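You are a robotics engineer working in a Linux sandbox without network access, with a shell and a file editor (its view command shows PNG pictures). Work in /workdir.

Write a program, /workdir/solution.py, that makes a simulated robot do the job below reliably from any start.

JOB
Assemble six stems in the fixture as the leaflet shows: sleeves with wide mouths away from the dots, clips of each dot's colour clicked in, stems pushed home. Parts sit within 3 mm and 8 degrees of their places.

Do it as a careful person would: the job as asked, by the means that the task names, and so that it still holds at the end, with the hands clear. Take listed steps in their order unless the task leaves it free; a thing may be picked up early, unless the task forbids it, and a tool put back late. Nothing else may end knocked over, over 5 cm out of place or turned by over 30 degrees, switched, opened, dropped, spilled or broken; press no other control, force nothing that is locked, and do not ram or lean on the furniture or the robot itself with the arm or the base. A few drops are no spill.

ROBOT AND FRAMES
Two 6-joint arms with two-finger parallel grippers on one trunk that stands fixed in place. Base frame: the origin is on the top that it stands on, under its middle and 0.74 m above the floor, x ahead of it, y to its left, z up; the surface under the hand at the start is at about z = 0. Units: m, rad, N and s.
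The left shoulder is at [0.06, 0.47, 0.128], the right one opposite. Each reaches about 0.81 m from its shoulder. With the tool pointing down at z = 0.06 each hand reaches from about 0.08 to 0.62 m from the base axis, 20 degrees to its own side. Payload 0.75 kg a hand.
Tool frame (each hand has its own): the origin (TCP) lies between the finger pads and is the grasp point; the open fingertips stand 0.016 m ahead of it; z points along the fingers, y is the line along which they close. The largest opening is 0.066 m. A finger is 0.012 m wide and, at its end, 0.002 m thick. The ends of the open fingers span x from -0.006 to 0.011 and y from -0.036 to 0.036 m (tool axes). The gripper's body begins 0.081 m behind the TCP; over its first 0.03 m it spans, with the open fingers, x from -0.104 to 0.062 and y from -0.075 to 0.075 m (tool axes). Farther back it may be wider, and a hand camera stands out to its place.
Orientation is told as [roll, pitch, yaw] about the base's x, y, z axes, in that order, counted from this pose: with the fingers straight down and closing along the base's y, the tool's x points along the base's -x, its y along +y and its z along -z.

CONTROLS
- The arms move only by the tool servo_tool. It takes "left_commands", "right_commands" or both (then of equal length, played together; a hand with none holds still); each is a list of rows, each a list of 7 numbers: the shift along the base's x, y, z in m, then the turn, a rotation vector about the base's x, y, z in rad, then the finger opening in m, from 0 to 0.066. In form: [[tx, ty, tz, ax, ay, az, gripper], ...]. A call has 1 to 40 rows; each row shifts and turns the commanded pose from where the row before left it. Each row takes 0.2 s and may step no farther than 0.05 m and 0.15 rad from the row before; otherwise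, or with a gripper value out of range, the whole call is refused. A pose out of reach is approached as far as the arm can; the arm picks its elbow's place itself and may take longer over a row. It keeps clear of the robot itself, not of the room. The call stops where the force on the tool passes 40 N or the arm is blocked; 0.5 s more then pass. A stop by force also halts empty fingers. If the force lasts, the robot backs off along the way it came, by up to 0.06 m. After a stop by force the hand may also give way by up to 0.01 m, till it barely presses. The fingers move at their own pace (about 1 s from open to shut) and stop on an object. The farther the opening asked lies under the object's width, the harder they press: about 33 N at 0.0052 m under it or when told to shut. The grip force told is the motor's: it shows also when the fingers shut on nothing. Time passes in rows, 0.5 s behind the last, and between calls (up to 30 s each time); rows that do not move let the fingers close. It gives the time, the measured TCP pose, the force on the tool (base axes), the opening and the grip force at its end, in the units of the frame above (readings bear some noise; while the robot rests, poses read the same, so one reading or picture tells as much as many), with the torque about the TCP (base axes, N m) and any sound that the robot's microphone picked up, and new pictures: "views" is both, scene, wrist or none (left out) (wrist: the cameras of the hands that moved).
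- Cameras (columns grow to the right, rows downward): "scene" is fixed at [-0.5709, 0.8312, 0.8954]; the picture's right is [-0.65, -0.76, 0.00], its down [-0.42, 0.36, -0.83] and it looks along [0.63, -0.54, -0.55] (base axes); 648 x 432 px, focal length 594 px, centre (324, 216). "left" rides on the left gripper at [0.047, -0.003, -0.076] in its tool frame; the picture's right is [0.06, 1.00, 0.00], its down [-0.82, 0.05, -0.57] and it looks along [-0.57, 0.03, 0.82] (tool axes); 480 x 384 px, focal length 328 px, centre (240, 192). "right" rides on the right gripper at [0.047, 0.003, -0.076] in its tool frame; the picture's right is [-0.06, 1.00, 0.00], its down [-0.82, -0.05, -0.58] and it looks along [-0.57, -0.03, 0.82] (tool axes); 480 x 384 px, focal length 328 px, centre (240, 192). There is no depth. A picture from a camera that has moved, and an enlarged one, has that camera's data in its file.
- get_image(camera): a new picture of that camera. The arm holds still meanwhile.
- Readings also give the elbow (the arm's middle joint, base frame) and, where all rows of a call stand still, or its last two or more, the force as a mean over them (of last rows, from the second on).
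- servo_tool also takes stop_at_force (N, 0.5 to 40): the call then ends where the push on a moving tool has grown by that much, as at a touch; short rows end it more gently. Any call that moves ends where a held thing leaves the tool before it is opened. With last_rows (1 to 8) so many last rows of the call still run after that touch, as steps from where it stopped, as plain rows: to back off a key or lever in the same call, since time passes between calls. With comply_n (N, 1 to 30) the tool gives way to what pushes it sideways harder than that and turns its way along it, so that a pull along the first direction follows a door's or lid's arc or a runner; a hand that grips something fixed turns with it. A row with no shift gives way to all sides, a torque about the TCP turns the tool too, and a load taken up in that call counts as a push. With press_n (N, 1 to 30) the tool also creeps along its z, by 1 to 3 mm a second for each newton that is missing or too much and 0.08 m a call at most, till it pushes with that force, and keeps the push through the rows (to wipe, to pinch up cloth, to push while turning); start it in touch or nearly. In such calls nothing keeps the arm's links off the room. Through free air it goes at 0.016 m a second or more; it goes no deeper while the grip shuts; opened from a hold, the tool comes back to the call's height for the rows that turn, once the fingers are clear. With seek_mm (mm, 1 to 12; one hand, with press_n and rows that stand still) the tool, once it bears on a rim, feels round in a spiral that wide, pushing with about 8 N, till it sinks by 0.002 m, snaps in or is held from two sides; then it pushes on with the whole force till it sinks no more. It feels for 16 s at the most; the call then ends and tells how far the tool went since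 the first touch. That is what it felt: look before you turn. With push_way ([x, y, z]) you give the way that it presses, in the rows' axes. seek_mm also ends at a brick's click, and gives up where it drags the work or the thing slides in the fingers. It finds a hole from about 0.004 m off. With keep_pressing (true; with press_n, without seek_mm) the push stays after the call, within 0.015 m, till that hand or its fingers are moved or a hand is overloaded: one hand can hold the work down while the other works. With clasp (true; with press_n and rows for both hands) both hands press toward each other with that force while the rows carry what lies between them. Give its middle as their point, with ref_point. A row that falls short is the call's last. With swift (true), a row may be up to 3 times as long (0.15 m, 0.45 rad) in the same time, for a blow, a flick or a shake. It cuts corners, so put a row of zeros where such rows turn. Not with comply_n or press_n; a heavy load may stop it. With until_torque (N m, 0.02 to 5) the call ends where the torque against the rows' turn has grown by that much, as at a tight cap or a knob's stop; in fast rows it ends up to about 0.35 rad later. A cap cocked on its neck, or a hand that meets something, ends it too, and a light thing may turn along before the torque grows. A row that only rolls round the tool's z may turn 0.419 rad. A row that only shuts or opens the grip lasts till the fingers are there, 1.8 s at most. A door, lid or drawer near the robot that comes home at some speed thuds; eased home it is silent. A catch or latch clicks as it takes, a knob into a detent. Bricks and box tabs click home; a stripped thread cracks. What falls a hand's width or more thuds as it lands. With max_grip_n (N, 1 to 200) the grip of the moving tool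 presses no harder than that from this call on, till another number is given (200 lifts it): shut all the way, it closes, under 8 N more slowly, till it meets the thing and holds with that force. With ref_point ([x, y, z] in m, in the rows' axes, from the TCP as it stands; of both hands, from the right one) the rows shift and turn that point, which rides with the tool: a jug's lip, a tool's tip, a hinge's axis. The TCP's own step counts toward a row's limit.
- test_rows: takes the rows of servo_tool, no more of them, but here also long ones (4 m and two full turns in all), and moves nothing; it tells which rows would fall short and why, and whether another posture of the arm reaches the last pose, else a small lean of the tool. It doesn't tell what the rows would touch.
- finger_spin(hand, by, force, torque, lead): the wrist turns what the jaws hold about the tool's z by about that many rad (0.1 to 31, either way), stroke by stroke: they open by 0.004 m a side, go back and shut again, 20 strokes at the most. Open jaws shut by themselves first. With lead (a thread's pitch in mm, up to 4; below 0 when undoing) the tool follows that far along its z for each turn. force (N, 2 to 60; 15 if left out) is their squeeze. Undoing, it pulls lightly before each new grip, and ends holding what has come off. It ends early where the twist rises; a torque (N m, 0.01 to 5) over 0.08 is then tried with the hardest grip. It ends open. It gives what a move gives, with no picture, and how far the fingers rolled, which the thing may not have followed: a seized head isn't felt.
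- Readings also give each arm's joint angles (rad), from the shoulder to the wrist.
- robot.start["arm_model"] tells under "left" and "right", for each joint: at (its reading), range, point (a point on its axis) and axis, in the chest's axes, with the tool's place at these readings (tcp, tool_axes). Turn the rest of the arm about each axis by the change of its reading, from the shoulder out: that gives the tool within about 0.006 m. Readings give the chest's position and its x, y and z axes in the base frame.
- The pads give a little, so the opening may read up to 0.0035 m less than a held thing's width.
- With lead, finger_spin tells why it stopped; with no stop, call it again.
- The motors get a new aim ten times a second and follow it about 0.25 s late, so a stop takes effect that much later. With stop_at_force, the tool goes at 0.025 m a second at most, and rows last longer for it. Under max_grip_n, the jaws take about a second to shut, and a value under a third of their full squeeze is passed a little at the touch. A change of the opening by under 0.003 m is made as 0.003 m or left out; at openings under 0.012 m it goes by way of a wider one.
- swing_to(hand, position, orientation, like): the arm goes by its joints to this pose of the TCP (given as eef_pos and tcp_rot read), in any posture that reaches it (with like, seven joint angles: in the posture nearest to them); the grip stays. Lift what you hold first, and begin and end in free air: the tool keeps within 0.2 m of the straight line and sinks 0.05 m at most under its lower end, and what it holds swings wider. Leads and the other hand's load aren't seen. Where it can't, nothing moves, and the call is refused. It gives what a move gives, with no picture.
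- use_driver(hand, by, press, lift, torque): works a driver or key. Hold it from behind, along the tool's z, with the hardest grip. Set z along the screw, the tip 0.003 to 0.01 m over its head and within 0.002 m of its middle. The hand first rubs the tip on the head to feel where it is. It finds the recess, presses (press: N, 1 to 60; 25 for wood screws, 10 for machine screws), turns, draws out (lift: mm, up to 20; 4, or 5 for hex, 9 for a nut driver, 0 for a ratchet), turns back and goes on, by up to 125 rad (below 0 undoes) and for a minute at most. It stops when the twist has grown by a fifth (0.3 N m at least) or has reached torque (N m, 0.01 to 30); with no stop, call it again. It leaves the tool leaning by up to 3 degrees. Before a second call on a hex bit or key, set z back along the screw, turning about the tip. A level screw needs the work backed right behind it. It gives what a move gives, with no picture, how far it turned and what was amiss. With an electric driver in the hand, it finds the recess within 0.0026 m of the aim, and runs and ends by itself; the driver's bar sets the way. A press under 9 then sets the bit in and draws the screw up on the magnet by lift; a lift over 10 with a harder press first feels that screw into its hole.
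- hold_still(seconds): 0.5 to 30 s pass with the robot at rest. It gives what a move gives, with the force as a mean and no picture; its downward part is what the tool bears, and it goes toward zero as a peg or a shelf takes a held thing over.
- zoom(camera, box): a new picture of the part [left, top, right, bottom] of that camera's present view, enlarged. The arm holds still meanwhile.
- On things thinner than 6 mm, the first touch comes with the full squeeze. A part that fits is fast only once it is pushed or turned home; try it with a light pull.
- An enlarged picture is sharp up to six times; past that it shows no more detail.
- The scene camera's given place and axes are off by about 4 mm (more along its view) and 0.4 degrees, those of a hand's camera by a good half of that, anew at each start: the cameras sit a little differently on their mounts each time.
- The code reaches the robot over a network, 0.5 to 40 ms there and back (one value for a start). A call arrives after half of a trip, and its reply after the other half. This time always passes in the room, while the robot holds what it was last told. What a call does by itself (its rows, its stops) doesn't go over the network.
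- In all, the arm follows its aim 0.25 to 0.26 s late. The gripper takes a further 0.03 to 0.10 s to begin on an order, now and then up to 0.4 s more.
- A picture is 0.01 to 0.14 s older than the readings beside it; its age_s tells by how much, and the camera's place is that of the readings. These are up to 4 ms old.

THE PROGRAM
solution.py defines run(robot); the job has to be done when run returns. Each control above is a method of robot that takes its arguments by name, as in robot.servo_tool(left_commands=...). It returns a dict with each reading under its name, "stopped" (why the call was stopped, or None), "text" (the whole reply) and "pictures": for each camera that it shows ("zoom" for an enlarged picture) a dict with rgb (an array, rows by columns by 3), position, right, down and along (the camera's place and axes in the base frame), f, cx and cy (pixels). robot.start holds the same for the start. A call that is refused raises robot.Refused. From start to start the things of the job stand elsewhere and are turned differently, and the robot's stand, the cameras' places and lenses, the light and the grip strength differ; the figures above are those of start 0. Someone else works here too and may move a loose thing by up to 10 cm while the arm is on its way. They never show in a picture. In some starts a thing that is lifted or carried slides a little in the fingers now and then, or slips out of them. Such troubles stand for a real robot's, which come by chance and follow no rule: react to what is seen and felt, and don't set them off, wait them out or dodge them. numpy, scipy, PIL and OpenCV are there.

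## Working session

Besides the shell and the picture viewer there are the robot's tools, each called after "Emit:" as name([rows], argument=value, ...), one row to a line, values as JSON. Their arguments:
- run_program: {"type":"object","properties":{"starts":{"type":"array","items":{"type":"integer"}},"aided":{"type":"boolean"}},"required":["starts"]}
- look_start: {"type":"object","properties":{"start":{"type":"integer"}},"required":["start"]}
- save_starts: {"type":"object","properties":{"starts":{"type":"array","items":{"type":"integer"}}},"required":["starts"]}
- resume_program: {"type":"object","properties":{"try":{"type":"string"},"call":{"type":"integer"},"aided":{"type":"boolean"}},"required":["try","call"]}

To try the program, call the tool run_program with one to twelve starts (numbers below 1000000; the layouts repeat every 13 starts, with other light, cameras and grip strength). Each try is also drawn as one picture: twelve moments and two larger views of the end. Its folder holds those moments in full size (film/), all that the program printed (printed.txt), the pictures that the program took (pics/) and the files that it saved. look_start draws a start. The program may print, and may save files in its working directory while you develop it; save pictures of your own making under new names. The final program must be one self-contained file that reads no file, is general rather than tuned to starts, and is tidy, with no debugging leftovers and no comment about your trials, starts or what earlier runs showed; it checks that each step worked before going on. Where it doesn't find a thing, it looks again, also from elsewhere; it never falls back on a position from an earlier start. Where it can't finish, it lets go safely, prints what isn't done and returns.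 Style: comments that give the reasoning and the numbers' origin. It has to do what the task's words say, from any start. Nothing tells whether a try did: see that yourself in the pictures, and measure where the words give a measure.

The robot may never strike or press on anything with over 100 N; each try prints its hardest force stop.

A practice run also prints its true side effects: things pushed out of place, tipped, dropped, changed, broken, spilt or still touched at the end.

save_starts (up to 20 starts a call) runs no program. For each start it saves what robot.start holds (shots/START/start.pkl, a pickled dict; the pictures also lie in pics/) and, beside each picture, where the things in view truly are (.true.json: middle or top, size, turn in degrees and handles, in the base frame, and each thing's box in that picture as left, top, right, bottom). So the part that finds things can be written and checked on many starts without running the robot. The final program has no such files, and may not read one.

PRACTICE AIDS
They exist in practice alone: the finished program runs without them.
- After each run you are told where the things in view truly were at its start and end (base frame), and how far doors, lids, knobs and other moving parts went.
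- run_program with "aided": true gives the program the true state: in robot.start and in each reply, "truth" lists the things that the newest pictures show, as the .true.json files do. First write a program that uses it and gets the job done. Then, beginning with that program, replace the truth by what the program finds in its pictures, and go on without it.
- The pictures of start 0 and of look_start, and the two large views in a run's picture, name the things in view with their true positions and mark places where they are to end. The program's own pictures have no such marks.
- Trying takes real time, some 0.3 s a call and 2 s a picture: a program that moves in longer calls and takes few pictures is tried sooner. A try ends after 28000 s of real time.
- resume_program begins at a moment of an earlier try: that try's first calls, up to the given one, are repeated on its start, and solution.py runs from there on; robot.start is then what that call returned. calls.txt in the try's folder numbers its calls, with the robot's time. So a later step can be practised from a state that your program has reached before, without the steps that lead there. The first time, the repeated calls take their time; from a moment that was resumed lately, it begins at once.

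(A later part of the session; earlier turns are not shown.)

```bash
cd /workdir && cat dev/p6_job.py | sed -n 1,420p
```

```text
# ----------------------------------------------------------------------------- the job

UP = np.array([0, 0, 1.0])
EXACT = np.zeros(6)
HOME = 32.7         # a stem's middle along its sleeve when its collar meets the wide mouth
BORE_PLAY = 2.5     # the bore is this much wider than the stem all round, so the stem lies low
CLIP_SEAT = 12.2    # a clip's middle over the sleeve's axis once it has clicked in,
CLIP_PROUD = 1.2    # and how much higher it lies on the catches before that
TILT = 6 * DEG      # lifts a sleeve's narrow end 10 mm over its wide one, clear of the posts
TRIES = 12          # at each step
SEARCHES = 8        # of the whole table, in all


class Bay:
    def __init__(self, number):
        self.number, self.x = number, bay_x(number)
        # The sleeve's narrow end, and with it the clip's roller, points to the dot.
        self.seat = shift(self.x, 0, SEAT) @ turn(z=-90 * DEG)
        self.colour = None
        self.sleeve = self.clip = self.stem = None      # the poses of the parts that are in it
        self.clicked = self.home = False

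    @property
    def pocket(self):
        """Where a clip lies before it is pressed in."""
        return self.sleeve @ shift(POCKET, 0, CLIP_SEAT + CLIP_PROUD)

    def contents(self):
        return [(kind.shape, place) for kind, place in ((SLEEVE, self.sleeve), (CLIPS.get(self.colour), self.clip), (STEM, self.stem))
                if place is not None]

    def lacks(self):
        """The steps that are still to do here."""
        return [step for step, done in (("sleeve", self.sleeve is not None), ("clip", self.clicked), ("stem", self.home)) if not done]


class Job:
    def __init__(self, robot):
        self.arms = [Arm(robot, "right"), Arm(robot, "left")]
        self.plan = Planner(self.arms)
        self.bays = [Bay(number) for number in range(6)]
        self.busy = self.arms[0]            # the one arm that is not parked
        self.holds = {}                     # by a kind's name, the grasps that will fit the next one
        self.searches = 0
        self.failures = (Mishap, robot.Refused, np.linalg.LinAlgError)

    # ---- getting about

    def park(self, arm):
        arm.opening = 66.0
        self.move(arm, arm.base @ hand_pose(400, np.sign(arm.pivots[0, 1]) * 430, 200))

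    def move(self, arm, goal):
        """Up, across and down."""
        for hand in self.plan.route(arm, goal):
            error = gap(arm.hand, hand)
            if norm(error[:3]) > 8 or norm(error[3:]) > 3 * DEG:
                arm.go(hand)

    def travel(self, arm, goal):
        if self.busy is not arm:
            self.park(self.busy)
        self.busy = arm
        self.move(arm, goal)

    def view(self, arm, point, distance, **options):
        """A picture of this point, or None if this arm can't get one."""
        hand = self.plan.viewpoint(arm, np.array(point, float), distance, **options)
        if hand is None:
            return None
        arm.opening = 66.0
        try:
            self.travel(arm, hand)
        except self.failures:
            return None
        return arm.picture()

    def blockers(self, arm, x=0.0, reach=1.5 * PITCH, but=None):
        """The load, and the parts in the bays within reach of x, but for the one at that pose."""
        things = [(shape, place) for bay in self.bays if abs(bay.x - x) < reach for shape, place in bay.contents() if place is not but]
        return things + ([(arm.load.kind.shape, arm.hand @ arm.held)] if arm.load else [])

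    def see_fixture(self, arm, picture):
        return arm.locate(picture, FIXTURE, [np.eye(4)], EXACT, self.blockers(arm, reach=np.inf)) is not None

    def see_fitted(self, arm, picture, kind, guesses, loose, but):
        blockers = self.blockers(arm, guesses[0][0, 3], but=but) + [(FIXTURE, np.eye(4))]
        return arm.locate(picture, kind.shape, guesses, loose, blockers)

    def resee_sleeve(self, arm, picture, bay, loose):
        place = self.see_fitted(arm, picture, SLEEVE, [bay.sleeve], loose, bay.sleeve)
        if place is not None:
            bay.sleeve = place

    # ---- finding things

    def spots(self, arm):
        """Points that, seen from 380 mm, cover this arm's half of the table."""
        side = np.sign(arm.pivots[0, 1])
        return [apply(arm.base, (x, side * y, 0))
                for x, y in ((310, 200), (530, 260), (530, 440), (290, 420), (70, 250), (110, 70))]

    def find_fixture(self):
        """Make the fixture the world's origin. Both arms have to reach it, so begin between them."""
        for arm in self.arms:
            for point in [(330, 0, 0)] + self.spots(arm):
                picture = self.view(arm, point, 380)
                for patch in picture.patches(arm.camera, "grey", 295, 165, PLATE)[:3] if picture else []:
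                    best = max((arm.sight(picture, FIXTURE, level(patch, 0) @ turn(z=end), spread(10, 10, 0, 0, 0, 3))
                                for end in (0, np.pi)), key=lambda s: s.merit)
                    # The bays are all alike, so a fit that is one bay off looks nearly as good.
                    best = max((arm.sight(picture, FIXTURE, level(best.pose) @ shift(x), spread(5, 5, 0, 0, 0, 1))
                                for x in (-PITCH, 0, PITCH)), key=lambda s: s.merit)
                    if best.score > 0.5:
                        return arm, level(best.pose)
        raise Mishap("the fixture is nowhere to be seen")

    def calibrate(self, arm):
        """Show the filter the fixture from several sides, and read the dots meanwhile."""
        facing, seen = -np.sign(arm.pivots[0, 1]), 0
        for x, distance, yaw in ((0, 330, 90), (-40, 250, 30), (40, 210, 75), (-80, 220, -15)):
            picture = self.view(arm, (x, -facing * 30, BEAM), distance, yaws=facing * (yaw + np.array([0, 15])))
            if picture and self.see_fixture(arm, picture):
                seen += 1
                self.read_dots(arm, picture)
        if seen < 2:
            raise Mishap(f"the {arm.side} camera does not make out the fixture")

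    def read_dots(self, arm, picture):
        disc = np.array([(x, y, 0) for x in (-4, 0, 4) for y in (-4, 0, 4)])
        for bay, colour in product(self.bays, CLIPS):
            if picture.share(colour, apply(inv(arm.camera), disc + (bay.x, DOT_Y, PLATE))) > 0.85:
                bay.colour = colour

    def find_leaflet(self, arm):
        """It stands right behind the fixture, and the wall 40 mm behind its top. Until it is
        found, all of that strip counts as taken."""
        picture = self.view(arm, (230, 0, 60), 480, yaws=(-30, -15, 0, 15, 30))
        place = picture and arm.locate(picture, LEAFLET, [shift(175)], spread(8, 25, 0.5, 0.2, 0.5, 3))
        if place is not None:
            self.plan.room[0] = (place @ turn(y=30 * DEG), (0, -210, 0), (60, 210, 304))

    def identify(self, arm, picture, part, loose, habit=1.05):
        """The best sighting of a part near its pose, any way round and in any rest; on the rail
        it can only be upright. Where two fit about equally, it is taken to be upright, and by
        the factor `habit` to lie as it was believed to."""
        blockers = self.blockers(arm, part.pose[0, 3]) + [(FIXTURE, np.eye(4))] if part.floor is None else []
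        rests = part.kind.rests[:1] if part.floor == RAIL else part.kind.rests
        sightings = [(arm.sight(picture, part.kind.shape, part.ground @ turn(z=end * DEG), loose, blockers, rest),
                      (1.1 if rest is rests[0] else 1) * (habit if rest is part.rest and not end else 1))
                     for rest in rests for end in range(0, 360, 90 if part.small else 180)]
        return max(sightings, key=lambda pair: pair[0].merit * pair[1])[0]

    def see_rack(self, arm, picture, point):
        """The rack's pose, if it shows clearly under this point. It is light and may get shoved."""
        for patch in picture.patches(arm.camera, "wood", 230, 50, BOARD):
            if (np.abs(apply(inv(patch), point)[:2]) < (140, 45)).all():
                rack = arm.sight(picture, RACK, level(patch, 0), spread(15, 4, 0, 0, 0, 2))
                if rack.score > 0.6:
                    self.plan.rack = [(rack.pose, *box) for box in RACK.boxes]
                    return rack.pose
        return None

    def clip_at(self, arm, picture, kind, patch):
        """The clip that shows as this patch. Its size tells little of its height, so it lies
        where the line of sight meets the rail, the board or the table."""
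        eye = arm.camera[:3, 3]
        rail, board, table = (Part(kind, shift(*(eye - patch[:3, 3]) * floor / (eye[2] - patch[2, 3])) @ patch, floor)
                              for floor in (RAIL, BOARD, 0))
        ring = [(15 * np.cos(a), 15 * np.sin(a), -3) for a in np.arange(16) * np.pi / 8]
        wood = picture.share("wood", apply(inv(arm.camera) @ rail.pose, ring))
        rack = self.see_rack(arm, picture, rail.pose[:3, 3]) if wood else None
        if rack is None:
            return rail if wood > 0.5 else table
        return next((part for part, outline in ((rail, (112, 5.5)), (board, (116, 26)))
                     if (np.abs((inv(rack) @ part.pose)[:2, 3]) < outline).all()), table)

    def scan(self, arm, picture, kinds):
        """Add the parts of these kinds that lie about in this picture to the list."""
        plan = self.plan
        for kind in kinds:
            for patch in picture.patches(arm.camera, kind.shape.colour, kind.length, kind.width, kind.rests[0][2, 3])[:8]:
                part = Part(kind, patch, 0)
                if part.small:
                    part = self.clip_at(arm, picture, kind, patch)
                middle = level(part.pose, 5)[None, :3, 3]
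                if min(plan.distances(arm, middle, False), clearance(middle, plan.bench[:1])) < 0:
                    continue
                best = self.identify(arm, arm.picture(part.pose[:3, 3]) if part.small else picture, part,
                                     spread(2 + kind.length / 30, 3, 0.3, 0.5, 0.3, 1 + 200 / kind.length))
                found = Part(kind, best.pose, part.floor, best.score * best.whole)
                same = [other for other in plan.loose if other.kind is kind and
                        (np.abs(apply(inv(other.frame), found.pose[:3, 3])[:2]) < (kind.length * 0.7 + 8, 20)).all()]
                if best.score > ENOUGH and best.whole > 0.6 and all(other.score < found.score for other in same):
                    plan.loose = [other for other in plan.loose if other not in same] + [found]

    def survey(self, arm):
        for point in self.spots(arm):
            picture = self.view(arm, point, 380)
            if picture:
                self.scan(arm, picture, [SLEEVE, STEM, *CLIPS.values()])

    def look_for(self, arm, kind, point):
        picture = self.view(arm, point, 300)
        if picture:
            self.scan(arm, picture, [kind])

    def find_lost(self, arm, kind, place):
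        """Look for a part that has left the fingers at this pose. Unless it turns up on the
        table, it may have come to rest on the fixture below, at any of its levels."""
        known = len(self.plan.loose)
        self.look_for(arm, kind, place[:3, 3] * (1, 1, 0))
        if len(self.plan.loose) > known or clearance(level(place, 0)[None, :3, 3], self.plan.bench[:1])[0] > kind.length / 2:
            return
        picture = self.view(arm, level(place, SEAT)[:3, 3], 220)
        if picture and self.see_fixture(arm, picture):
            best = max((self.identify(arm, picture, Part(kind, level(place, z) @ kind.rests[0]), spread(10, 10, 4, 10, 6, 8))
                        for z in (PLATE, BEAM, POSTS, SEAT + SLEEVE_AXIS)), key=lambda sighting: sighting.merit)
            if best.score > ENOUGH:
                self.plan.loose.append(Part(kind, best.pose))

    def search(self, kind):
        """Look the table over again until a part of this kind turns up, each time from
        other viewpoints."""
        self.searches += 1
        if self.searches > SEARCHES:
            raise Mishap(f"no {kind.name} is to be found")
        offset, distance = ((0, 340), (70, 270), (-70, 270))[self.searches % 3]
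        for arm in sorted(self.arms, key=lambda arm: arm is not self.busy):
            for point in self.spots(arm):
                picture = self.view(arm, point + (offset, offset / 2, 0), distance)
                if picture:
                    self.scan(arm, picture, [kind])
                if any(part.kind is kind for part in self.plan.loose):
                    return

    def prepare(self):
        for arm in self.arms:
            self.park(arm)
        for arm in self.arms:
            if not (arm.find_mount() or self.view(arm, self.spots(arm)[0], 300) and arm.find_mount()):
                raise Mishap(f"the {arm.side} camera does not make out its fingers")
        first, fixture = self.find_fixture()
        self.plan.bench = [(np.eye(4), (-150, -100, -20), (150, 68, PLATE)), (np.eye(4), (-141, -58, 0), (141, 58, POSTS + 2))]
        self.plan.room = [(shift(165) @ turn(y=30 * DEG), (0, -260, 0), (60, 260, 304)),
                          (shift(365), (0, -2000, 0), (500, 2000, 2000))]
        for arm in self.arms:
            arm.anchor(inv(fixture), spread(25, 25, 0, 0, 0, 4) if arm is first else spread(4, 4, 0, 0, 0, 1))
        for arm in sorted(self.arms, key=lambda arm: arm is not first):
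            arm.base = first.base
            self.calibrate(arm)
            if arm is first:
                self.find_leaflet(arm)
            self.survey(arm)
        if not all(bay.colour for bay in self.bays):
            raise Mishap("the colours of the dots can't be read")

    # ---- taking a part

    def choose(self, kind):
        """A part of this kind, and the grasp and arm to fit it with, or else to move it. First
        come those that are perched or have tumbled, or lie close to the fixture, which is the
        more in the way the fuller it gets; then the awkward ones, since the near bays leave more choice."""
        plan, options = self.plan, []
        for part in [part for part in plan.loose if part.kind is kind]:
            grasp, arm = plan.useful_grasp(part, self.holds[kind.name], 8)
            urgency = 200 * (part.floor is None) + 100 * (not part.upright) + 50 * part.handled + 30 * (abs(part.pose[1, 3]) < 170)
            options.append((urgency + (grasp.cost if arm else -1), part, grasp, arm))
        for _, part, grasp, arm in sorted(options, key=lambda option: -option[0]):
            if arm is None:
                grasp, arm = plan.grasp(part, dict.fromkeys(self.arms, makeshifts(kind)))
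            if arm:
                return part, grasp, arm
            plan.loose.remove(part)
        return None

    def pick(self, part, grasp, arm):
        """One try at taking a part. It is looked at twice on the way down, as it may have been moved."""
        planned, rest, arm.opening = part.frame, part.rest, 66.0
        self.travel(arm, self.plan.above(arm, planned @ grasp.hand))
        # How far it may be off in height, roll and pitch. A clip's size tells little of its height.
        tilts = (0.3, 0.5, 0.3) if part.floor is not None else (0.3, 8, 8) if part.small else (2, 8, 4)
        for first in (True, False):
            picture = arm.picture(part.pose[:3, 3] if part.small else None)
            if first:
                # Among the fixture's many edges a wrong way round fits more easily by chance.
                habit = 2 if part.floor is None else 1.05
                place = arm.believe(self.identify(arm, picture, part, spread(7, 7, *tilts, 4 + 4 * part.small), habit))
            else:
                place = arm.believe(arm.sight(picture, part.kind.shape, part.frame, spread(2, 2, *tilts, 2), (), inv(part.frame) @ part.pose))
            if place is None:
                self.plan.loose.remove(part)
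                arm.bad_poses.append(arm.hand)
                return self.find_lost(arm, part.kind, part.pose)
            part.put(place)
            if (part.rest is not rest or not near(part.frame, planned, spread(15, 15, 15, 8, 8, 8))
                    or self.plan.cost(arm, [part.frame @ grasp.hand]) == np.inf):
                return None         # to be planned anew
            if first:
                arm.go(part.frame @ grasp.hand @ shift(z=-30))
        self.close_on(part, grasp, arm)

    def close_on(self, part, grasp, arm):
        kind, hand = part.kind, part.frame @ grasp.hand
        part.score = 0          # it may get shoved now, so any later sighting of it is better
        arm.opening = grasp.opening
        arm.go(hand @ shift(z=-16), 8)
        arm.go(hand @ shift(z=-9), 8)
        # A thin rod's picture tells little about its height, so the table is felt for instead.
        feeling = kind is STEM and part.floor == 0
        if not arm.settle(hand @ shift(z=-9), (3, 6) if feeling else (1.5, 3)):
            raise Mishap(f"something is in the way to the {kind.name}")
        if feeling:
            arm.feel(hand[:3, 2], 20)
            part.pose = shift(z=apply(arm.hand, fingers(grasp.opening))[:, 2].min() - 0.3) @ part.pose
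        else:
            arm.go(hand, 8)
            arm.settle(hand, (1.5, 1.2), 3)
        arm.grip(0)
        if not (kind.fits(arm.width) if grasp.square else arm.holding):
            arm.grip(grasp.opening)
            raise Mishap(f"the fingers did not close on the {kind.name}")
        self.plan.loose.remove(part)
        arm.take(part, pinched(inv(arm.hand) @ part.pose), grasp)
        arm.go(shift(z=16) @ arm.hand, 15)
        arm.go(self.plan.above(arm, arm.hand), 25)

    def put_down(self, arm, holds):
        """Lay the load where it can be taken with one of these holds, if any are given."""
        part = self.plan.handy_spot(arm, holds)
        if part is None:
            raise Mishap(f"there is no room to put the {arm.load.kind.name} down")
        hand = part.pose @ inv(arm.held)
        self.travel(arm, self.plan.above(arm, hand))
        arm.go(hand @ shift(z=-20), 25)
        arm.check_grip()
        self.lower(arm, shift(z=0.5) @ hand)
        self.let_go(arm, 30)
        part.handled = True
        self.plan.loose.append(part)

    def lower(self, arm, hand):
        arm.go(shift(z=8) @ hand, 8)
        arm.go(shift(z=3) @ hand, 4)
        arm.settle(hand, (6, 1), 3)

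    def fetch(self, kind, places):
        """The arm that holds a part of this kind ready for these places; it fetches one unless
        it still does. One that has given trouble twice is put down and taken afresh."""
        self.holds[kind.name] = self.plan.holds(kind, places)
        for _ in range(16):
            arm = self.busy
            if arm.load and arm.load.kind is kind and arm.grasp.square and arm.troubles < 2:
                return arm
            if arm.load:
                self.put_down(arm, self.holds[arm.load.kind.name])
            choice = self.choose(kind)
            if choice:
                self.pick(*choice)
            else:
                self.search(kind)
        raise Mishap(f"no {kind.name} can be taken")

    def see_load(self, arm, picture, loose):
        arm.check_grip()
        kind, arm.held = arm.load.kind, pinched(arm.held)
        if not kind.fits(arm.width):
            arm.grasp = arm.grasp._replace(square=False)
            raise Mishap(f"the {kind.name} has turned in the fingers")
        # The fingers hide too much of a clip to tell a slide from a chance fit, but it can't be far off.
        held = arm.locate_held(picture, kind.shape, arm.follow_tip(picture) if kind is STEM else arm.held, loose,
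                               slides=1 if arm.load.small else 3)
        if held is not None:
            arm.held = held
        elif not arm.load.small:
            raise Mishap(f"the {kind.name} can't be made out between the fingers")

    def bring(self, arm, place, bay, height):
        """Carry the load over its place and take bearings from a row of the bay's posts."""
        arm.check_grip()
        hand = shift(z=height) @ place @ inv(arm.held)
        hands = [arm.aimed(hand, np.array([bay.x, y, POSTS])) for y in (-48, 48)]
        self.travel(arm, self.plan.easiest(arm, sorted(hands, key=lambda other: norm(gap(hand, other))) + [hand]))
        picture = arm.picture()
        if not arm.load.small:
            self.see_load(arm, picture, spread(2, 0.7, 2, 1, 4, 1.5))
        if not self.see_fixture(arm, picture):
            raise Mishap("the fixture can't be made out")
        return picture

    def let_go(self, arm, rise):
        arm.relax()
        arm.grip(arm.grasp.opening)
        arm.load = None
        arm.go(arm.hand @ shift(z=-rise), 15)

    def look_at(self, arm, point, z):
        """Open wide, rise to this height and take a picture of the point."""
        arm.opening = 66.0
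        hand = raised(arm.hand, z)
        arm.go(self.plan.easiest(arm, [arm.aimed(hand, point), hand, shift(*(arm.base[:3, 1] * np.sign(arm.pivots[0, 1]) * 40)) @ hand]))
        picture = arm.picture()
        self.see_fixture(arm, picture)
        return picture

    # ---- the sleeves

    def fit_sleeve(self, bay):
        arm = self.fetch(SLEEVE, [bay.seat, bay.seat @ shift(z=26) @ turn(y=-TILT)])
        self.bring(arm, bay.seat @ turn(y=-TILT), bay, 50)
        self.seat_sleeve(arm, bay.seat)
        self.let_go(arm, 30)
        self.check_sleeve(arm, self.look_at(arm, bay.seat[:3, 3] + 20 * arm.hand[:3, 0] * (1, 1, 0), CRUISE), bay)
        self.plan.bench.append((bay.seat, (-56, -20, -40), (56, 20, 19)))       # with room for its clip

    def seat_sleeve(self, arm, seat):
        """The cradle leaves 0.7 mm at the ends, less than the arm's scatter. So the wide end goes
        in first, on a slant that brings it up to its stops. Pressed down there, the sleeve levels
```

```bash
cd /workdir && cat dev/p6_job.py | sed -n 420,650p
```

```text
        in first, on a slant that brings it up to its stops. Pressed down there, the sleeve levels
        between the pads; were the hand to level it, joints would turn back and make it swerve."""
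        def hand_at(x, z):
            return seat @ shift(x, aside, z) @ turn(y=-TILT) @ inv(arm.held)

        def miss():
            return (inv(seat) @ arm.hand @ arm.held)[:3, 3]

        # At the stops the soft arm gives way round its shoulder. The posts leave it 1.4 mm for
        # that: a sleeve that is pressed on to one rolls over. So aim against it, or come again.
        aside = 0.5 * np.sign(arm.pivots[0, 1])
        for _ in range(3):
            for x, z, pace in ((10, 27, 20), (6.5, 18, 8), (3, 11, 4)):
                arm.go(hand_at(x, z), pace)
            arm.go(hand_at(-2.5, 5), 3, touching=True)
            if abs(miss()[1]) < 1.4 and miss()[0] > -3:
                break
            aside -= 0.4 * miss()[1]
        # Once it is nearly down and sinks no more, a harder push could only twist it in the fingers.
        for _ in range(4):
            height = miss()[2]
            if height < 1:
                break
            arm.lean(-4 * UP - 1.5 * seat[:3, 0])
            if height - 0.4 < miss()[2] < 3:
                break
        if miss()[2] > 4 or miss()[0] < -3.5:
            raise Mishap("the sleeve is caught on the posts")

    def check_sleeve(self, arm, picture, bay):
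        place = self.see_fitted(arm, picture, SLEEVE, [bay.seat @ turn(x=roll * DEG) for roll in (0, -30, 30)],
                                spread(1.5, 1.5, 1.5, 8, 2, 2), bay.sleeve)
        if not near(place, bay.seat, spread(2, 2, 2.5, 6, 2.5, 2.5)):
            bay.sleeve, bay.home = None, False
            self.plan.loose.append(Part(SLEEVE, bay.seat if place is None else place))
            raise Mishap("the sleeve does not sit in its cradle")
        bay.sleeve = place

    # ---- the clips

    def fit_clip(self, bay):
        kind = CLIPS[bay.colour]
        arm = self.fetch(kind, [shift(z=z) @ bay.pocket for z in (0, 20)])
        self.resee_sleeve(arm, self.bring(arm, bay.pocket, bay, 32), bay, spread(0.7, 0.7, 0.3, 1.5, 0.3, 0.5))
        arm.sounds = ""
        self.lay_clip(arm, bay)
        clip = self.see_clip(arm, bay)
        if near(clip, bay.pocket, spread(2.3, 2, 4.5, 12, 12, 10)):
            if "snap" in arm.sounds or self.press(arm, clip):
                bay.clip, bay.clicked = bay.pocket @ shift(z=-CLIP_PROUD), True
                return
            arm.grip(kind.opening)
            clip = self.see_clip(arm, bay)
        if clip is None:
            self.find_lost(arm, kind, bay.pocket)
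        else:
            self.plan.loose.append(Part(kind, clip))
        raise Mishap("the clip has not clicked in")

    def lay_clip(self, arm, bay):
        """The pocket leaves 1 mm all round, and a little more at the roller's open end. The clip
        is set down firmly, lest it drop and hop."""
        for z in (15, 8):
            arm.go(shift(z=z) @ bay.pocket @ inv(arm.held), 15)
        picture = arm.picture()
        self.see_load(arm, picture, spread(0.5, 0.3, 0.8, 1, 2, 1))
        self.resee_sleeve(arm, picture, bay, spread(0.5, 0.5, 0.3, 1, 0.3, 0.3))
        hand = bay.pocket @ shift(0.4) @ inv(arm.held)
        arm.sink(shift(z=4) @ hand)
        arm.settle(shift(z=3) @ hand, (0.8, 2.5))
        arm.sink(shift(z=-3) @ hand, touching=True)
        self.let_go(arm, 14)

    def see_clip(self, arm, bay):
        picture = arm.picture()
        self.resee_sleeve(arm, picture, bay, spread(0.7, 0.7, 0.3, 2, 0.3, 0.5))
        guess = bay.pocket @ shift(z=-CLIP_PROUD * ("snap" in arm.sounds))
        return arm.locate(picture, CLIPS[bay.colour].shape, [guess, guess @ turn(z=np.pi)], spread(2, 1.5, 0.5, 6, 6, 6))

    def press(self, arm, clip):
        """Press on the clip with the shut fingertips, 4 N more at a time, until it clicks. In
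        the grip it would only slide."""
        hand = arm.hand
        corner = max(((x, 0, 0) for x in (-5, 5)), key=lambda c: -apply(hand, c)[2])
        corner = np.array(corner) * min(1, abs(hand[2, 0]) / 0.1)
        hand = shift(*(apply(clip, (0, 0, CLIP_MIDDLE)) - apply(hand, corner))) @ hand
        arm.grip(0)
        arm.go(shift(z=5) @ hand, 8)
        arm.settle(shift(z=4) @ hand, (1.2, 2.5), 2)
        arm.sink(shift(z=-1) @ hand)
        for _ in range(7):
            if "snap" not in arm.sounds:
                arm.lean(-4 * UP)
        arm.go(shift(z=25) @ arm.hand, 15)
        return "snap" in arm.sounds

    # ---- the stems

    def fit_stem(self, bay):
        if bay.stem is None:
            self.thread(bay)
        self.push_home(self.arms[1], bay)

    def thread(self, bay):
        def stem_at(tip):
            # Aim 1 mm high: a sleeve that is lifted falls back, one that is pressed is levered out.
            return level(bay.sleeve) @ shift(tip - 108, 0, 1)

        arm = self.fetch(STEM, [shift(z=20) @ stem_at(70), stem_at(-90)])
        # The fingers stop 15 mm short of the sleeve's mouth.
        last = min(85, -66 + 108 - inv(arm.held)[0, 3])
        self.resee_sleeve(arm, self.bring(arm, stem_at(last), bay, 50), bay, spread(0.7, 0.7, 0.3, 1.5, 0.3, 0.5))
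        arm.go(shift(z=30) @ stem_at(-95) @ inv(arm.held))
        arm.go(stem_at(-80) @ inv(arm.held), 15)
        for _ in range(3):
            arm.go(stem_at(-68) @ inv(arm.held), 15)
            picture = arm.picture()
            self.see_load(arm, picture, spread(1, 0.5, 0.7, 1, 1, 0.7))
            self.see_fixture(arm, picture)      # first, since the rings of the mouth look alike
            self.resee_sleeve(arm, picture, bay, spread(0.5, 0.5, 0.3, 1, 0.3, 0.3))
            if norm(apply(inv(stem_at(-68)) @ arm.hand @ arm.held, (108, 0, 0))[1:]) < 4:
                break
        # Only ever forwards: a joint that turns back makes the hand swerve. The steps are
        # short at the mouth, so that a miss is felt before it pushes hard.
        for tip in np.r_[-60, -53, -46, np.linspace(-38, last, 9)]:
            arm.go(stem_at(tip) @ inv(arm.held), 8)
            lag = -(inv(stem_at(tip)) @ arm.hand @ arm.held)[0, 3]
            if lag > 5 and tip < 50:
                for back in np.arange(tip - lag - 12, -90, -15):
                    arm.go(stem_at(back) @ inv(arm.held), 8)
                raise Mishap("the stem is stuck")
        bay.stem = arm.hand @ arm.held
        self.let_go(arm, 18)

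    def push_home(self, arm, bay):
        """Push the head with the fingers' front edges, which leaves the stem free to follow the
        bore. Leaning back by 20 degrees makes these edges upright."""
        axis = level(bay.sleeve)
        head = apply(inv(axis) @ bay.stem, (-108, 0, 0))[0]

        def hand_at(x, z=-9):
            return axis @ hand_pose(x, 0, z, 0, -20 * DEG)

        if arm is not self.busy or norm(gap(arm.hand, hand_at(head))[:3]) > 120:
            self.travel(arm, self.plan.above(arm, hand_at(head - 32)))
        arm.opening = 6.0
        arm.go(hand_at(head - 32, 14))
        for x in np.linspace(min(head - 22, -100), -88, max(int((-88 - head) / 15), 0) + 3):
            arm.go(hand_at(x), 8)
        forwards = axis[:3, 0]
        arm.feel(forwards, 18)
        arm.lean(10 * forwards)
        arm.go(hand_at(-100, 0), 10)
        arm.go(hand_at(-100, 25), 15)
        bay.stem = axis @ shift(HOME, 0, -BORE_PLAY)
        picture = self.look_at(arm, apply(axis, (-55, 0, 0)), CRUISE)
        self.check_sleeve(arm, picture, bay)
        home = level(bay.sleeve) @ shift(HOME, 0, -BORE_PLAY)
        place = self.see_fitted(arm, picture, STEM, [home], spread(4, 1, 0.3, 2, 0.2, 1), bay.stem)
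        if not near(place, home, spread(2, 2.5, 2.5, 8, 4, 4)):
            bay.stem = home @ shift(-60) if place is None else place
            raise Mishap("the stem is not home")
        bay.home = True
        self.plan.bench.append((home, (-108, -9, -40), (108, 9, 7)))

    # ---- the whole

    def recover(self):
        """Get the hand into free air, and see where a lost part has got to."""
        arm, lost = self.busy, None
        if arm.load and not arm.holding:
            lost, arm.load = (arm.load.kind, arm.hand @ arm.held), None
        arm.troubles += 1
        arm.bad_poses.append(arm.hand)
        arm.go(self.plan.above(arm, arm.hand), 20)
        if lost:
            self.find_lost(arm, *lost)
        for part in list(self.plan.loose):
            if part.floor and not part.score and not arm.load:      # it may have fallen off the rail
                self.look_for(arm, part.kind, part.pose[:3, 3])

    def attempt(self, goal, bay):
        """Do this step in this bay, and before it any earlier one that has come undone."""
        steps, mishap = {"sleeve": self.fit_sleeve, "clip": self.fit_clip, "stem": self.fit_stem}, None
        for _ in range(TRIES):
            try:
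                if mishap:
                    self.recover()
                while goal in bay.lacks():
                    steps[bay.lacks()[0]](bay)
                return
            except self.failures as error:
                mishap = error
                print(f"Bay {bay.number + 1}: {mishap}.")
        raise Mishap(f"bay {bay.number + 1} can't be finished")

    def withdraw(self):
        """Lay down what is still in the fingers, and get clear of the work."""
        for _ in range(3):
            with suppress(*self.failures):
                if self.busy.load:
                    self.recover()
                if self.busy.load:
                    self.put_down(self.busy, None)
                return self.park(self.busy)

    def run(self):
        """The leaflet's order: the nearest bay whole, then five sleeves, five clips, five stems."""
        first, *others = self.bays
        try:
            self.prepare()
            for bays in ([first], others):
                for goal, bay in product(("sleeve", "clip", "stem"), bays):
                    self.attempt(goal, bay)
        except self.failures as error:
            print(f"Giving up: {error}.")
        self.withdraw()
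        missing = [f"the {step} in bay {bay.number + 1}" for bay in self.bays for step in bay.lacks()]
        print(f"Not done: {', '.join(missing)}." if missing else "All six stems are assembled.")


def run(robot):
    Job(robot).run()
```

```bash
cd /workdir && cat dev/p4_arm.py
```

```text
# ----------------------------------------------------------------------------- the arms
# The hand's frame has the tool's axes, with its origin between the fingertips.

FINGERTIPS = shift(3.8, 0, 16)
MOUNTS = {      # the cameras in the hand's frame, from the robot's description
    "left": shift(43.2, -2.76, -91.5) @ turn(*np.array([-28.1, -26.43, 83.63]) * DEG),
    "right": shift(43.2, 2.76, -91.5) @ turn(*np.array([-26.86, -28.55, 90.23]) * DEG)}
JOINTS = [0, 1, 3, 4, 5, 6]     # of the seven readings; the third is a dummy
SWING = (-1.13, 1.33)           # rad; beyond these test_rows says that the arm would meet the body

GAINS = np.array([80, 230, 230, 50, 50, 26]) * 1e3   # N mm / rad; the joints' stiffness
SLACK = np.array([4, 12, 8, 1.5, 3, 4]) * 1e-3      # rad; most of each joint's dead band by friction

# The readings are off by several degrees and millimetres. A Kalman filter learns why from
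# every picture of a known thing. Its parts, with their standard deviations beforehand:
OFFSETS, SAG, WRIST, STAND, LOCAL = slice(0, 6), slice(6, 8), slice(8, 14), slice(14, 20), slice(20, 26)
DOUBT = np.r_[np.array([1.5, 1, 1, 2.5, 2.5, 2.5]) * DEG,    # each joint's zero
              np.array([1.0, 1.0]) * DEG,                    # shoulder and elbow at full stretch
              spread(2, 2, 2, 1, 1, 1),                      # the hand on its wrist
              spread(1, 1, 2, 0.1, 0.1, 0.1),                # the arm's base in the world
              spread(0.6, 0.6, 0.8, 0.15, 0.15, 0.15)]       # the rest, which varies with posture

ENOUGH = 0.45       # a thing that is there scores 0.55 or more, a chance fit under 0.4

Sighting = namedtuple("Sighting", "pose score whole merit state doubt")


class Mishap(Exception):
    """A step did not go as planned; it may be tried again."""


def hand_pose(x=0.0, y=0.0, z=0.0, yaw=0.0, pitch=0.0, roll=0.0):
    """Fingers down, the camera looking along `yaw`; a positive pitch tips its view down."""
    return shift(x, y, z) @ turn(z=yaw) @ turn(y=pitch) @ turn(x=roll) @ pose(DOWN)


def split(step, pace):
    """A twist as rows of at most `pace` mm; none if it is next to nothing."""
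    count = int(np.ceil(max(norm(step[:3]) / pace, norm(step[3:]) / 0.1) - 1e-3))
    return [step / max(count, 1)] * count


class Arm:
    def __init__(self, robot, side):
        self.robot, self.side = robot, side
        model, chest = robot.start["arm_model"][side], np.array(robot.start["chest position"])
        self.axes = np.array([np.array(model["axis"][j]) / norm(model["axis"][j]) for j in JOINTS])
        self.pivots = (np.array(model["point"])[JOINTS] + chest) * 1000
        self.limits = np.vstack([np.add(SWING, (-0.03, 0.03)), np.array(model["range"])[JOINTS[1:]]])
        self.home_q = np.array(model["at"])[JOINTS]
        self.home = axes_pose(model["tool_axes"], (np.array(model["tcp"]) + chest) * 1000)
        self.wrist = apply(inv(self.home @ FINGERTIPS), self.pivots[4])     # in the hand's frame
        self.mount = MOUNTS[side]
        self.lens = None                    # any whole picture of this camera
        self.base = np.eye(4)               # the robot's base frame in the world
        self.state, self.doubt = np.zeros(26), np.diag(DOUBT ** 2)
        self.opening = 66.0                 # as last ordered
        self.q = self.home_q
        self.lead = np.zeros(6)             # how far each joint's aim is ahead of the joint
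        self.load = None                    # the part between the fingers,
        self.held = self.grasp = None       # its pose in the hand's frame, how it was taken,
        self.troubles = 0                   # and the mishaps since
        self.sounds = ""
        self.balked = False                 # whether the last move was cut short by the robot's body
        self.bad_poses = []                 # of the hand, where something went wrong
        self._note(robot.start)

    # ---- where the hand is

    def _note(self, reply):
        side = self.side
        q = np.array(reply[side + "_joint angles"])[JOINTS]
        # What the model can't explain fades over about half a radian of joint travel.
        keep = np.ones(26)
        keep[LOCAL] = np.exp(-norm(q - self.q) / 0.6)
        self.state = self.state * keep
        self.doubt = self.doubt * np.outer(keep, keep) + np.diag((1 - keep ** 2) * DOUBT ** 2)
        self.q = q
        R = Rotation.from_euler("xyz", reply[side + "_tcp_rot"]).as_matrix() @ DOWN
        # The pose is read more finely than the joints, so the difference is carried along.
        self.finer = gap(self._chain(q)[0], pose(R, np.array(reply[side + "_eef_pos"]) * 1000))
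        self.width = reply[side + "_gripper_width"] * 1000
        self.force = self.base[:3, :3] @ reply[side + "_force"]

    def _chain(self, q):
        """The tool's pose in the base frame for these joint angles, and its Jacobian."""
        R, p, axes, pivots = np.eye(3), np.zeros(3), [], []
        for axis, pivot, angle in zip(self.axes, self.pivots, q - self.home_q):
            axes.append(R @ axis)
            pivots.append(R @ pivot + p)
            R = R @ cv2.Rodrigues(axis * angle)[0]
            p = pivots[-1] - R @ pivot
        tool = pose(R, p) @ self.home
        return tool, np.vstack([np.cross(axes, tool[:3, 3] - pivots).T, np.transpose(axes)])

    def _true(self, q, state):
        """The hand's pose in the world when the joints read q."""
        bent = q + state[OFFSETS]
        bent[1:3] -= state[SAG] * self._chain(q)[1][2, 1:3] / 600      # by the weight's lever
        tool = nudge(self._chain(bent)[0], self.finer)
        return nudge(untwist(state[STAND]) @ self.base @ tool @ FINGERTIPS @ untwist(state[WRIST]), state[LOCAL])

    @property
    def hand(self):
        return self._true(self.q, self.state)

    @property
    def camera(self):
        return self.hand @ self.mount

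    def links(self, q):
        """Points inside the forearm in the world, from the wrist to both sides of the elbow's
        wide housing (300 mm from the shoulder, straight up when that joint reads 0)."""
        swing = pose(None, self.pivots[1]) @ turn(z=q[0] * self.axes[0, 2])
        elbow = apply(swing @ turn(y=q[1]), [(0, -30, 300), (0, 30, 300)])
        wrist = apply(self._chain(q)[0] @ FINGERTIPS, self.wrist)
        return apply(self.base, np.vstack(np.linspace(elbow, wrist, 6)))

    def cramped(self, q):
        """Whether the controls would stop short of this posture. They keep the roots of the
        fingers about 105 mm from the front of the arm's own turret."""
        turret = apply(shift(*self.pivots[0, :2]) @ turn(z=q[0] * self.axes[0, 2]), (39, 0, 76))
        roots = apply(self._chain(q)[0] @ FINGERTIPS, [(-4, -39, -75), (-4, 39, -75)])
        return np.linalg.norm(roots - turret, axis=1).min() < 108

    def anchor(self, base, loose):
        """Move the world's origin: the robot's base frame lies at this pose in it, this surely."""
        self.base = base
        self.doubt[STAND, STAND] += np.diag(loose ** 2)

    def joints_for(self, hand, near=None):
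        """The joint readings that put the hand at this pose, or None. Without `near`, the
        search starts with the elbow up and the wrist's last joint in mid range."""
        q = near
        if near is None:
            here = apply(inv(self.base) @ hand, self.wrist) - self.pivots[1]
            q = np.array([np.arctan2(here[1], here[0]) * self.axes[0, 2], 0.3, 1.5, 0, 1.35, 0])
            if not SWING[0] - 0.15 < q[0] < SWING[1] + 0.15:
                return None
            q[5] = twist(inv(self._true(q, self.state)) @ hand)[5] * np.sign(self.axes[5] @ self.home[:3, 2])
        for _ in range(25):
            error = gap(inv(self.base) @ self._true(q, self.state) @ inv(FINGERTIPS), inv(self.base) @ hand @ inv(FINGERTIPS))
            if norm(error[:3]) < 0.03 and norm(error[3:]) < 2e-4:
                q = np.r_[q[:5], np.angle(np.exp(1j * q[5]))]
                return q if (q > self.limits[:, 0]).all() and (q < self.limits[:, 1]).all() else None
            step = np.linalg.solve(self._chain(q + self.state[OFFSETS])[1], error)
            q = q + step / max(1, np.abs(step).max() / 0.4)
            if q[2] < 0.1:      # the elbow is straight: out of reach
                return None
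        return None

    # ---- looking

    def picture(self, point=None):
        """The camera's whole view, or enlarged about a point as if that were 100 mm away."""
        if point is None:
            picture = Picture(self.robot.get_image(camera=self.side)["pictures"][self.side])
        else:
            point = apply(inv(self.camera), point)
            half = self.lens.size / 2 / np.clip(point[2] / 100, 1.1, 5)
            middle = np.clip(self.lens.project(point), half, self.lens.size - half)
            box = [int(round(edge)) for edge in (*(middle - half), *(middle + half))]
            picture = Picture(self.robot.zoom(camera=self.side, box=box)["pictures"]["zoom"])
        for polygon in finger_shadows(self.width):
            picture.cover(apply(inv(self.mount), polygon))
        return picture

    def find_mount(self):
        """The camera sits a little differently each time; the open fingers show how."""
        picture = self.lens = Picture(self.robot.get_image(camera=self.side)["pictures"][self.side])
        match = Match(picture, finger_shape(self.width), inv(MOUNTS[self.side]),
                      np.diag(spread(2.5, 2, 3, 0.3, 0.3, 0.3) ** 2))
        if match.score > 0.6:
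            self.mount = inv(match.pose)
        return match.score > 0.6

    def sight(self, picture, shape, guess, loose, blockers=(), rest=np.eye(4)):
        """Match a thing near the guess (a pose in the world; `loose` is its spread), from
        which it stands off by `rest`. The difference is shared between the thing and the
        filter, by how unsure each is."""
        def seen(x):
            return inv(self._true(self.q, self.state + x[:26]) @ self.mount) @ guess @ untwist(x[26:]) @ rest
        expected = seen(np.zeros(32))
        slopes = np.array([twist(inv(expected) @ seen(d)) for d in np.eye(32) * 1e-4]).T / 1e-4
        doubt = block_diag(self.doubt, np.diag(loose ** 2))
        joint = slopes @ doubt @ slopes.T + np.diag(spread(0.1, 0.1, 0.1, 0.03, 0.03, 0.03) ** 2)
        view = inv(self.camera)
        match = Match(picture, shape, expected, joint, [(s, view @ T) for s, T in blockers])
        gain, x = doubt @ slopes.T @ np.linalg.inv(joint), np.zeros(32)
        for _ in range(3):
            x = gain @ (twist(inv(seen(x)) @ match.pose) + slopes @ x)
        shrink = match.information @ np.linalg.inv(np.eye(6) + joint @ match.information)
        return Sighting(guess @ untwist(x[26:]) @ rest, match.score * (match.seen >= 25), match.whole, max(match.merit, 0),
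                        self.state + x[:26], (doubt - doubt @ slopes.T @ shrink @ slopes @ doubt)[:26, :26])

    def believe(self, sighting):
        """The thing's pose in the world, or None. If it is there, the filter learns from it."""
        if sighting.score < ENOUGH:
            return None
        self.state, self.doubt = sighting.state, sighting.doubt
        self.base, self.state[STAND] = untwist(self.state[STAND]) @ self.base, 0
        return sighting.pose

    def locate(self, picture, shape, guesses, loose, blockers=()):
        return self.believe(max((self.sight(picture, shape, guess, loose, blockers) for guess in guesses), key=lambda s: s.merit))

    def locate_held(self, picture, shape, guess, loose, slides):
        """The same for a thing between the fingers; poses are in the hand's frame. It pivots about
        the pads. It is taken to have slid down or tipped `slides` times as far if that fits clearly better."""
        lever = np.eye(6)
        lever[:3, 3:] = np.cross(inv(guess)[:3, 3] * (1, 0, 0), np.eye(3)).T
        matches = {s: Match(picture, shape, inv(self.mount) @ guess, lever @ np.diag((loose * (1, 1, s, 1, s, 1)) ** 2) @ lever.T)
                   for s in {1, slides}}
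        match = matches[slides if matches[slides].merit > 1.1 * matches[1].merit else 1]
        return self.mount @ match.pose if match.score >= ENOUGH - 0.05 and match.seen >= 20 else None

    def follow_tip(self, picture):
        """A stem may have tipped in the fingers, which shows at its far end alone. So raise its
        model about the pads until the top of the tip leaves the stem's colour, which at this
        grazing angle pales to that of wood."""
        pads = shift(inv(self.held)[0, 3])
        for pitch in np.arange(15, -20, -0.2) * DEG:
            held = self.held @ pads @ turn(y=pitch) @ inv(pads)
            top = apply(inv(self.mount) @ held, [(106.5, y, 4.3) for y in (-2, 0, 2)])
            if picture.share("orange", top) + picture.share("wood", top) == 0:
                return held
        return self.held

    def aimed(self, hand, point):
        """This pose slid sideways until the point shows just short of the fingertips, in the
        part of the picture that the fingers leave free (5 to 25 degrees off the hand's z)."""
        eye, ray = apply(hand, self.mount[:3, 3]), hand[:3, :3] @ (-np.tan(17 * DEG), 0, 1)
        return shift(*(point - eye - ray * (point[2] - eye[2]) / ray[2])) @ hand

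    # ---- moving

    def along(self, start, goal):
        """Hand poses and joints about every 40 mm or 0.25 rad of the way that `go` takes."""
        q0, q1 = self.joints_for(start), self.joints_for(goal)
        if q0 is None or q1 is None:
            yield goal, None
            return
        count, q = int(max(norm(gap(start, goal)[:3]) / 40, np.abs(q1 - q0).max() / 0.25)) + 1, q0
        for t in np.arange(1, count + 1) / count:
            hand = pose(self._true(q0 + t * (q1 - q0), self.state)[:3, :3], start[:3, 3] + t * gap(start, goal)[:3])
            q = self.joints_for(hand, q)
            yield hand, q

    def _steps(self, q0, q1, pace):
        """A straight line for the tool, turned as the joints would turn it, so that the
        wrist goes round the way that it can. `pace` is in mm a row."""
        first, last = self._chain(q0)[0], self._chain(q1)[0]
        count = int(max(norm(last[:3, 3] - first[:3, 3]) / pace, np.abs(q1 - q0).max() / 0.2)) + 1
        while True:
            path = [pose(self._chain(q0 + t * (q1 - q0))[0][:3, :3], first[:3, 3] + t * (last[:3, 3] - first[:3, 3]))
                    for t in np.linspace(0, 1, count + 1)]
            steps = np.array([gap(a, b) for a, b in zip(path, path[1:])])
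            if np.linalg.norm(steps[:, 3:], axis=1).max() < 0.14:       # the controls allow 0.15
                return steps
            count += 1 + count // 10

    def _send(self, steps):
        """Play these steps. What the joints don't follow of them is kept in mind as lead."""
        rows = [[*map(float, step[:3] / 1000), *map(float, step[3:]), self.opening / 1000] for step in steps]
        self.lead = self.lead + np.linalg.solve(self._chain(self.q)[1], np.sum(steps, 0))
        for i in range(0, len(rows), 40):
            before = self.q
            reply = self.robot.servo_tool(**{self.side + "_commands": rows[i:i + 40]}, views="none")
            self._note(reply)
            self.sounds += str(reply.get("heard") or "")
            self.lead -= self.q - before
            self.balked = "out of reach" in reply["text"]
            if self.balked:
                self.lead = np.clip(self.lead, -SLACK, SLACK)
            if reply["stopped"]:
                self.lead = np.zeros(6)
                self.check_grip()
                raise Mishap(f"the {self.side} arm was stopped")

    def go(self, hand, pace=45.0, touching=False):
        """Move by the difference between where the hand is and this pose. A joint that turns
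        back first gets its dead band on top, or the hand would swerve by several mm. In free
        air, what is then still missing is put down to gravity; in touch it is strain, which
        the next move takes off again."""
        before = self.q
        q = self.joints_for(hand, before if norm(gap(self.hand, hand)[3:]) < 0.5 else None)
        if q is None:
            raise Mishap(f"the {self.side} arm can't reach")
        steps = self._steps(before, q, pace)
        first, last = self._chain(before)[1], self._chain(q)[1]
        going, ending = (np.linalg.solve(J, step) * len(steps) for J, step in ((first, steps[0]), (last, steps[-1])))
        early = np.where(np.abs(going) > 0.002, np.sign(going) * SLACK, np.clip(self.lead, -SLACK, SLACK))
        late = np.where(np.abs(ending) > 0.02, np.sign(ending) * SLACK, early)
        self._send([*split(first @ (early - self.lead), 25), *steps, *split(last @ (late - early), 25)])
        if not touching:
            self.lead = np.where(np.abs(self.q - before) > 0.005, late, np.clip(self.lead, -SLACK, SLACK))
        if norm(gap(self.hand, hand)[:3]) > (5 if self.balked and pace < 20 else 30):
            raise Mishap(f"the {self.side} arm did not get there")

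    def relax(self):
        """Take off all strain, lest the hand spring aside when the fingers open."""
        self._send(split(self._chain(self.q)[1] @ -self.lead, 25))

    def sink(self, hand, pace=4.0, touching=False):
        """A short, nearly vertical move. The wrist takes out the level error by tilting the hand
        a fraction of a degree, so that the big joints with their wide dead bands need not turn back."""
        now, upright = apply(self.hand, self.wrist), apply(hand, self.wrist)
        tilt = np.cross(upright - hand[:3, 3], (now - upright) * (1, 1, 0)) / norm(self.wrist) ** 2
        self.go(nudge(hand, np.r_[0, 0, 0, tilt * min(1, 1.2 * DEG / (norm(tilt) + 1e-9))]), pace, touching)

    def settle(self, hand, within, tries=4):
        """Soft joints with friction stop a millimetre or so off, so go again until the hand is
        close enough. `within` holds the tolerances across the table and in height. False if
        it stays 4 mm high, and so must be resting on something."""
        for _ in range(tries):
            error = gap(self.hand, hand)
            if norm(error[:2]) < within[0] and abs(error[2]) < within[1]:
                break
            # A height that is good enough is left alone.
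            self.sink(shift(z=-error[2] * (abs(error[2]) < within[1])) @ hand, 8)
            if max(error[2], gap(self.hand, hand)[2]) < -4:
                return False
        return True

    def feel(self, way, distance, step=3.0):
        """Advance in steps until the hand touches, and take the last push back. Friction alone
        makes for up to 3 mm of lag or 4 N, but only a touch makes for both, once a first step
        has taken up the joints' dead bands."""
        self.go(shift(*way * 2) @ self.hand, 8)
        start, force, ordered = self.hand[:3, 3], self.force, 0.0
        while ordered < distance:
            self._send([np.r_[self.base[:3, :3].T @ way * step, 0, 0, 0]])
            ordered += step
            lag = ordered - (self.hand[:3, 3] - start) @ way
            if lag + (force - self.force) @ way / 2 > 5:
                return self._send([np.r_[self.base[:3, :3].T @ way * -lag, 0, 0, 0]])

    def lean(self, force):
        """Push with this much more force, until the next `go`. The arm is five times softer
        sideways than outwards, so each joint is wound up by its own share of the load."""
        J = self._chain(self.q)[1]
        force = self.base[:3, :3].T @ force
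        lever = (self._chain(self.q)[0] @ FINGERTIPS)[:3, 3] - self._chain(self.q)[0][:3, 3]
        self._send(split(J @ (J.T @ np.r_[force, np.cross(lever, force)] / GAINS), 8))

    def grip(self, opening):
        """Open or shut. A row that only changes the grip lasts until the fingers are there."""
        self.opening = float(opening)
        self._send(np.zeros((1, 6)))

    def take(self, part, held, grasp):
        self.load, self.held, self.grasp, self.troubles = part, held, grasp, 0

    @property
    def holding(self):
        return self.width > 4       # half of the thinnest part

    def check_grip(self):
        if self.load and not self.holding:
            raise Mishap(f"the {self.load.kind.name} has slipped out")
```

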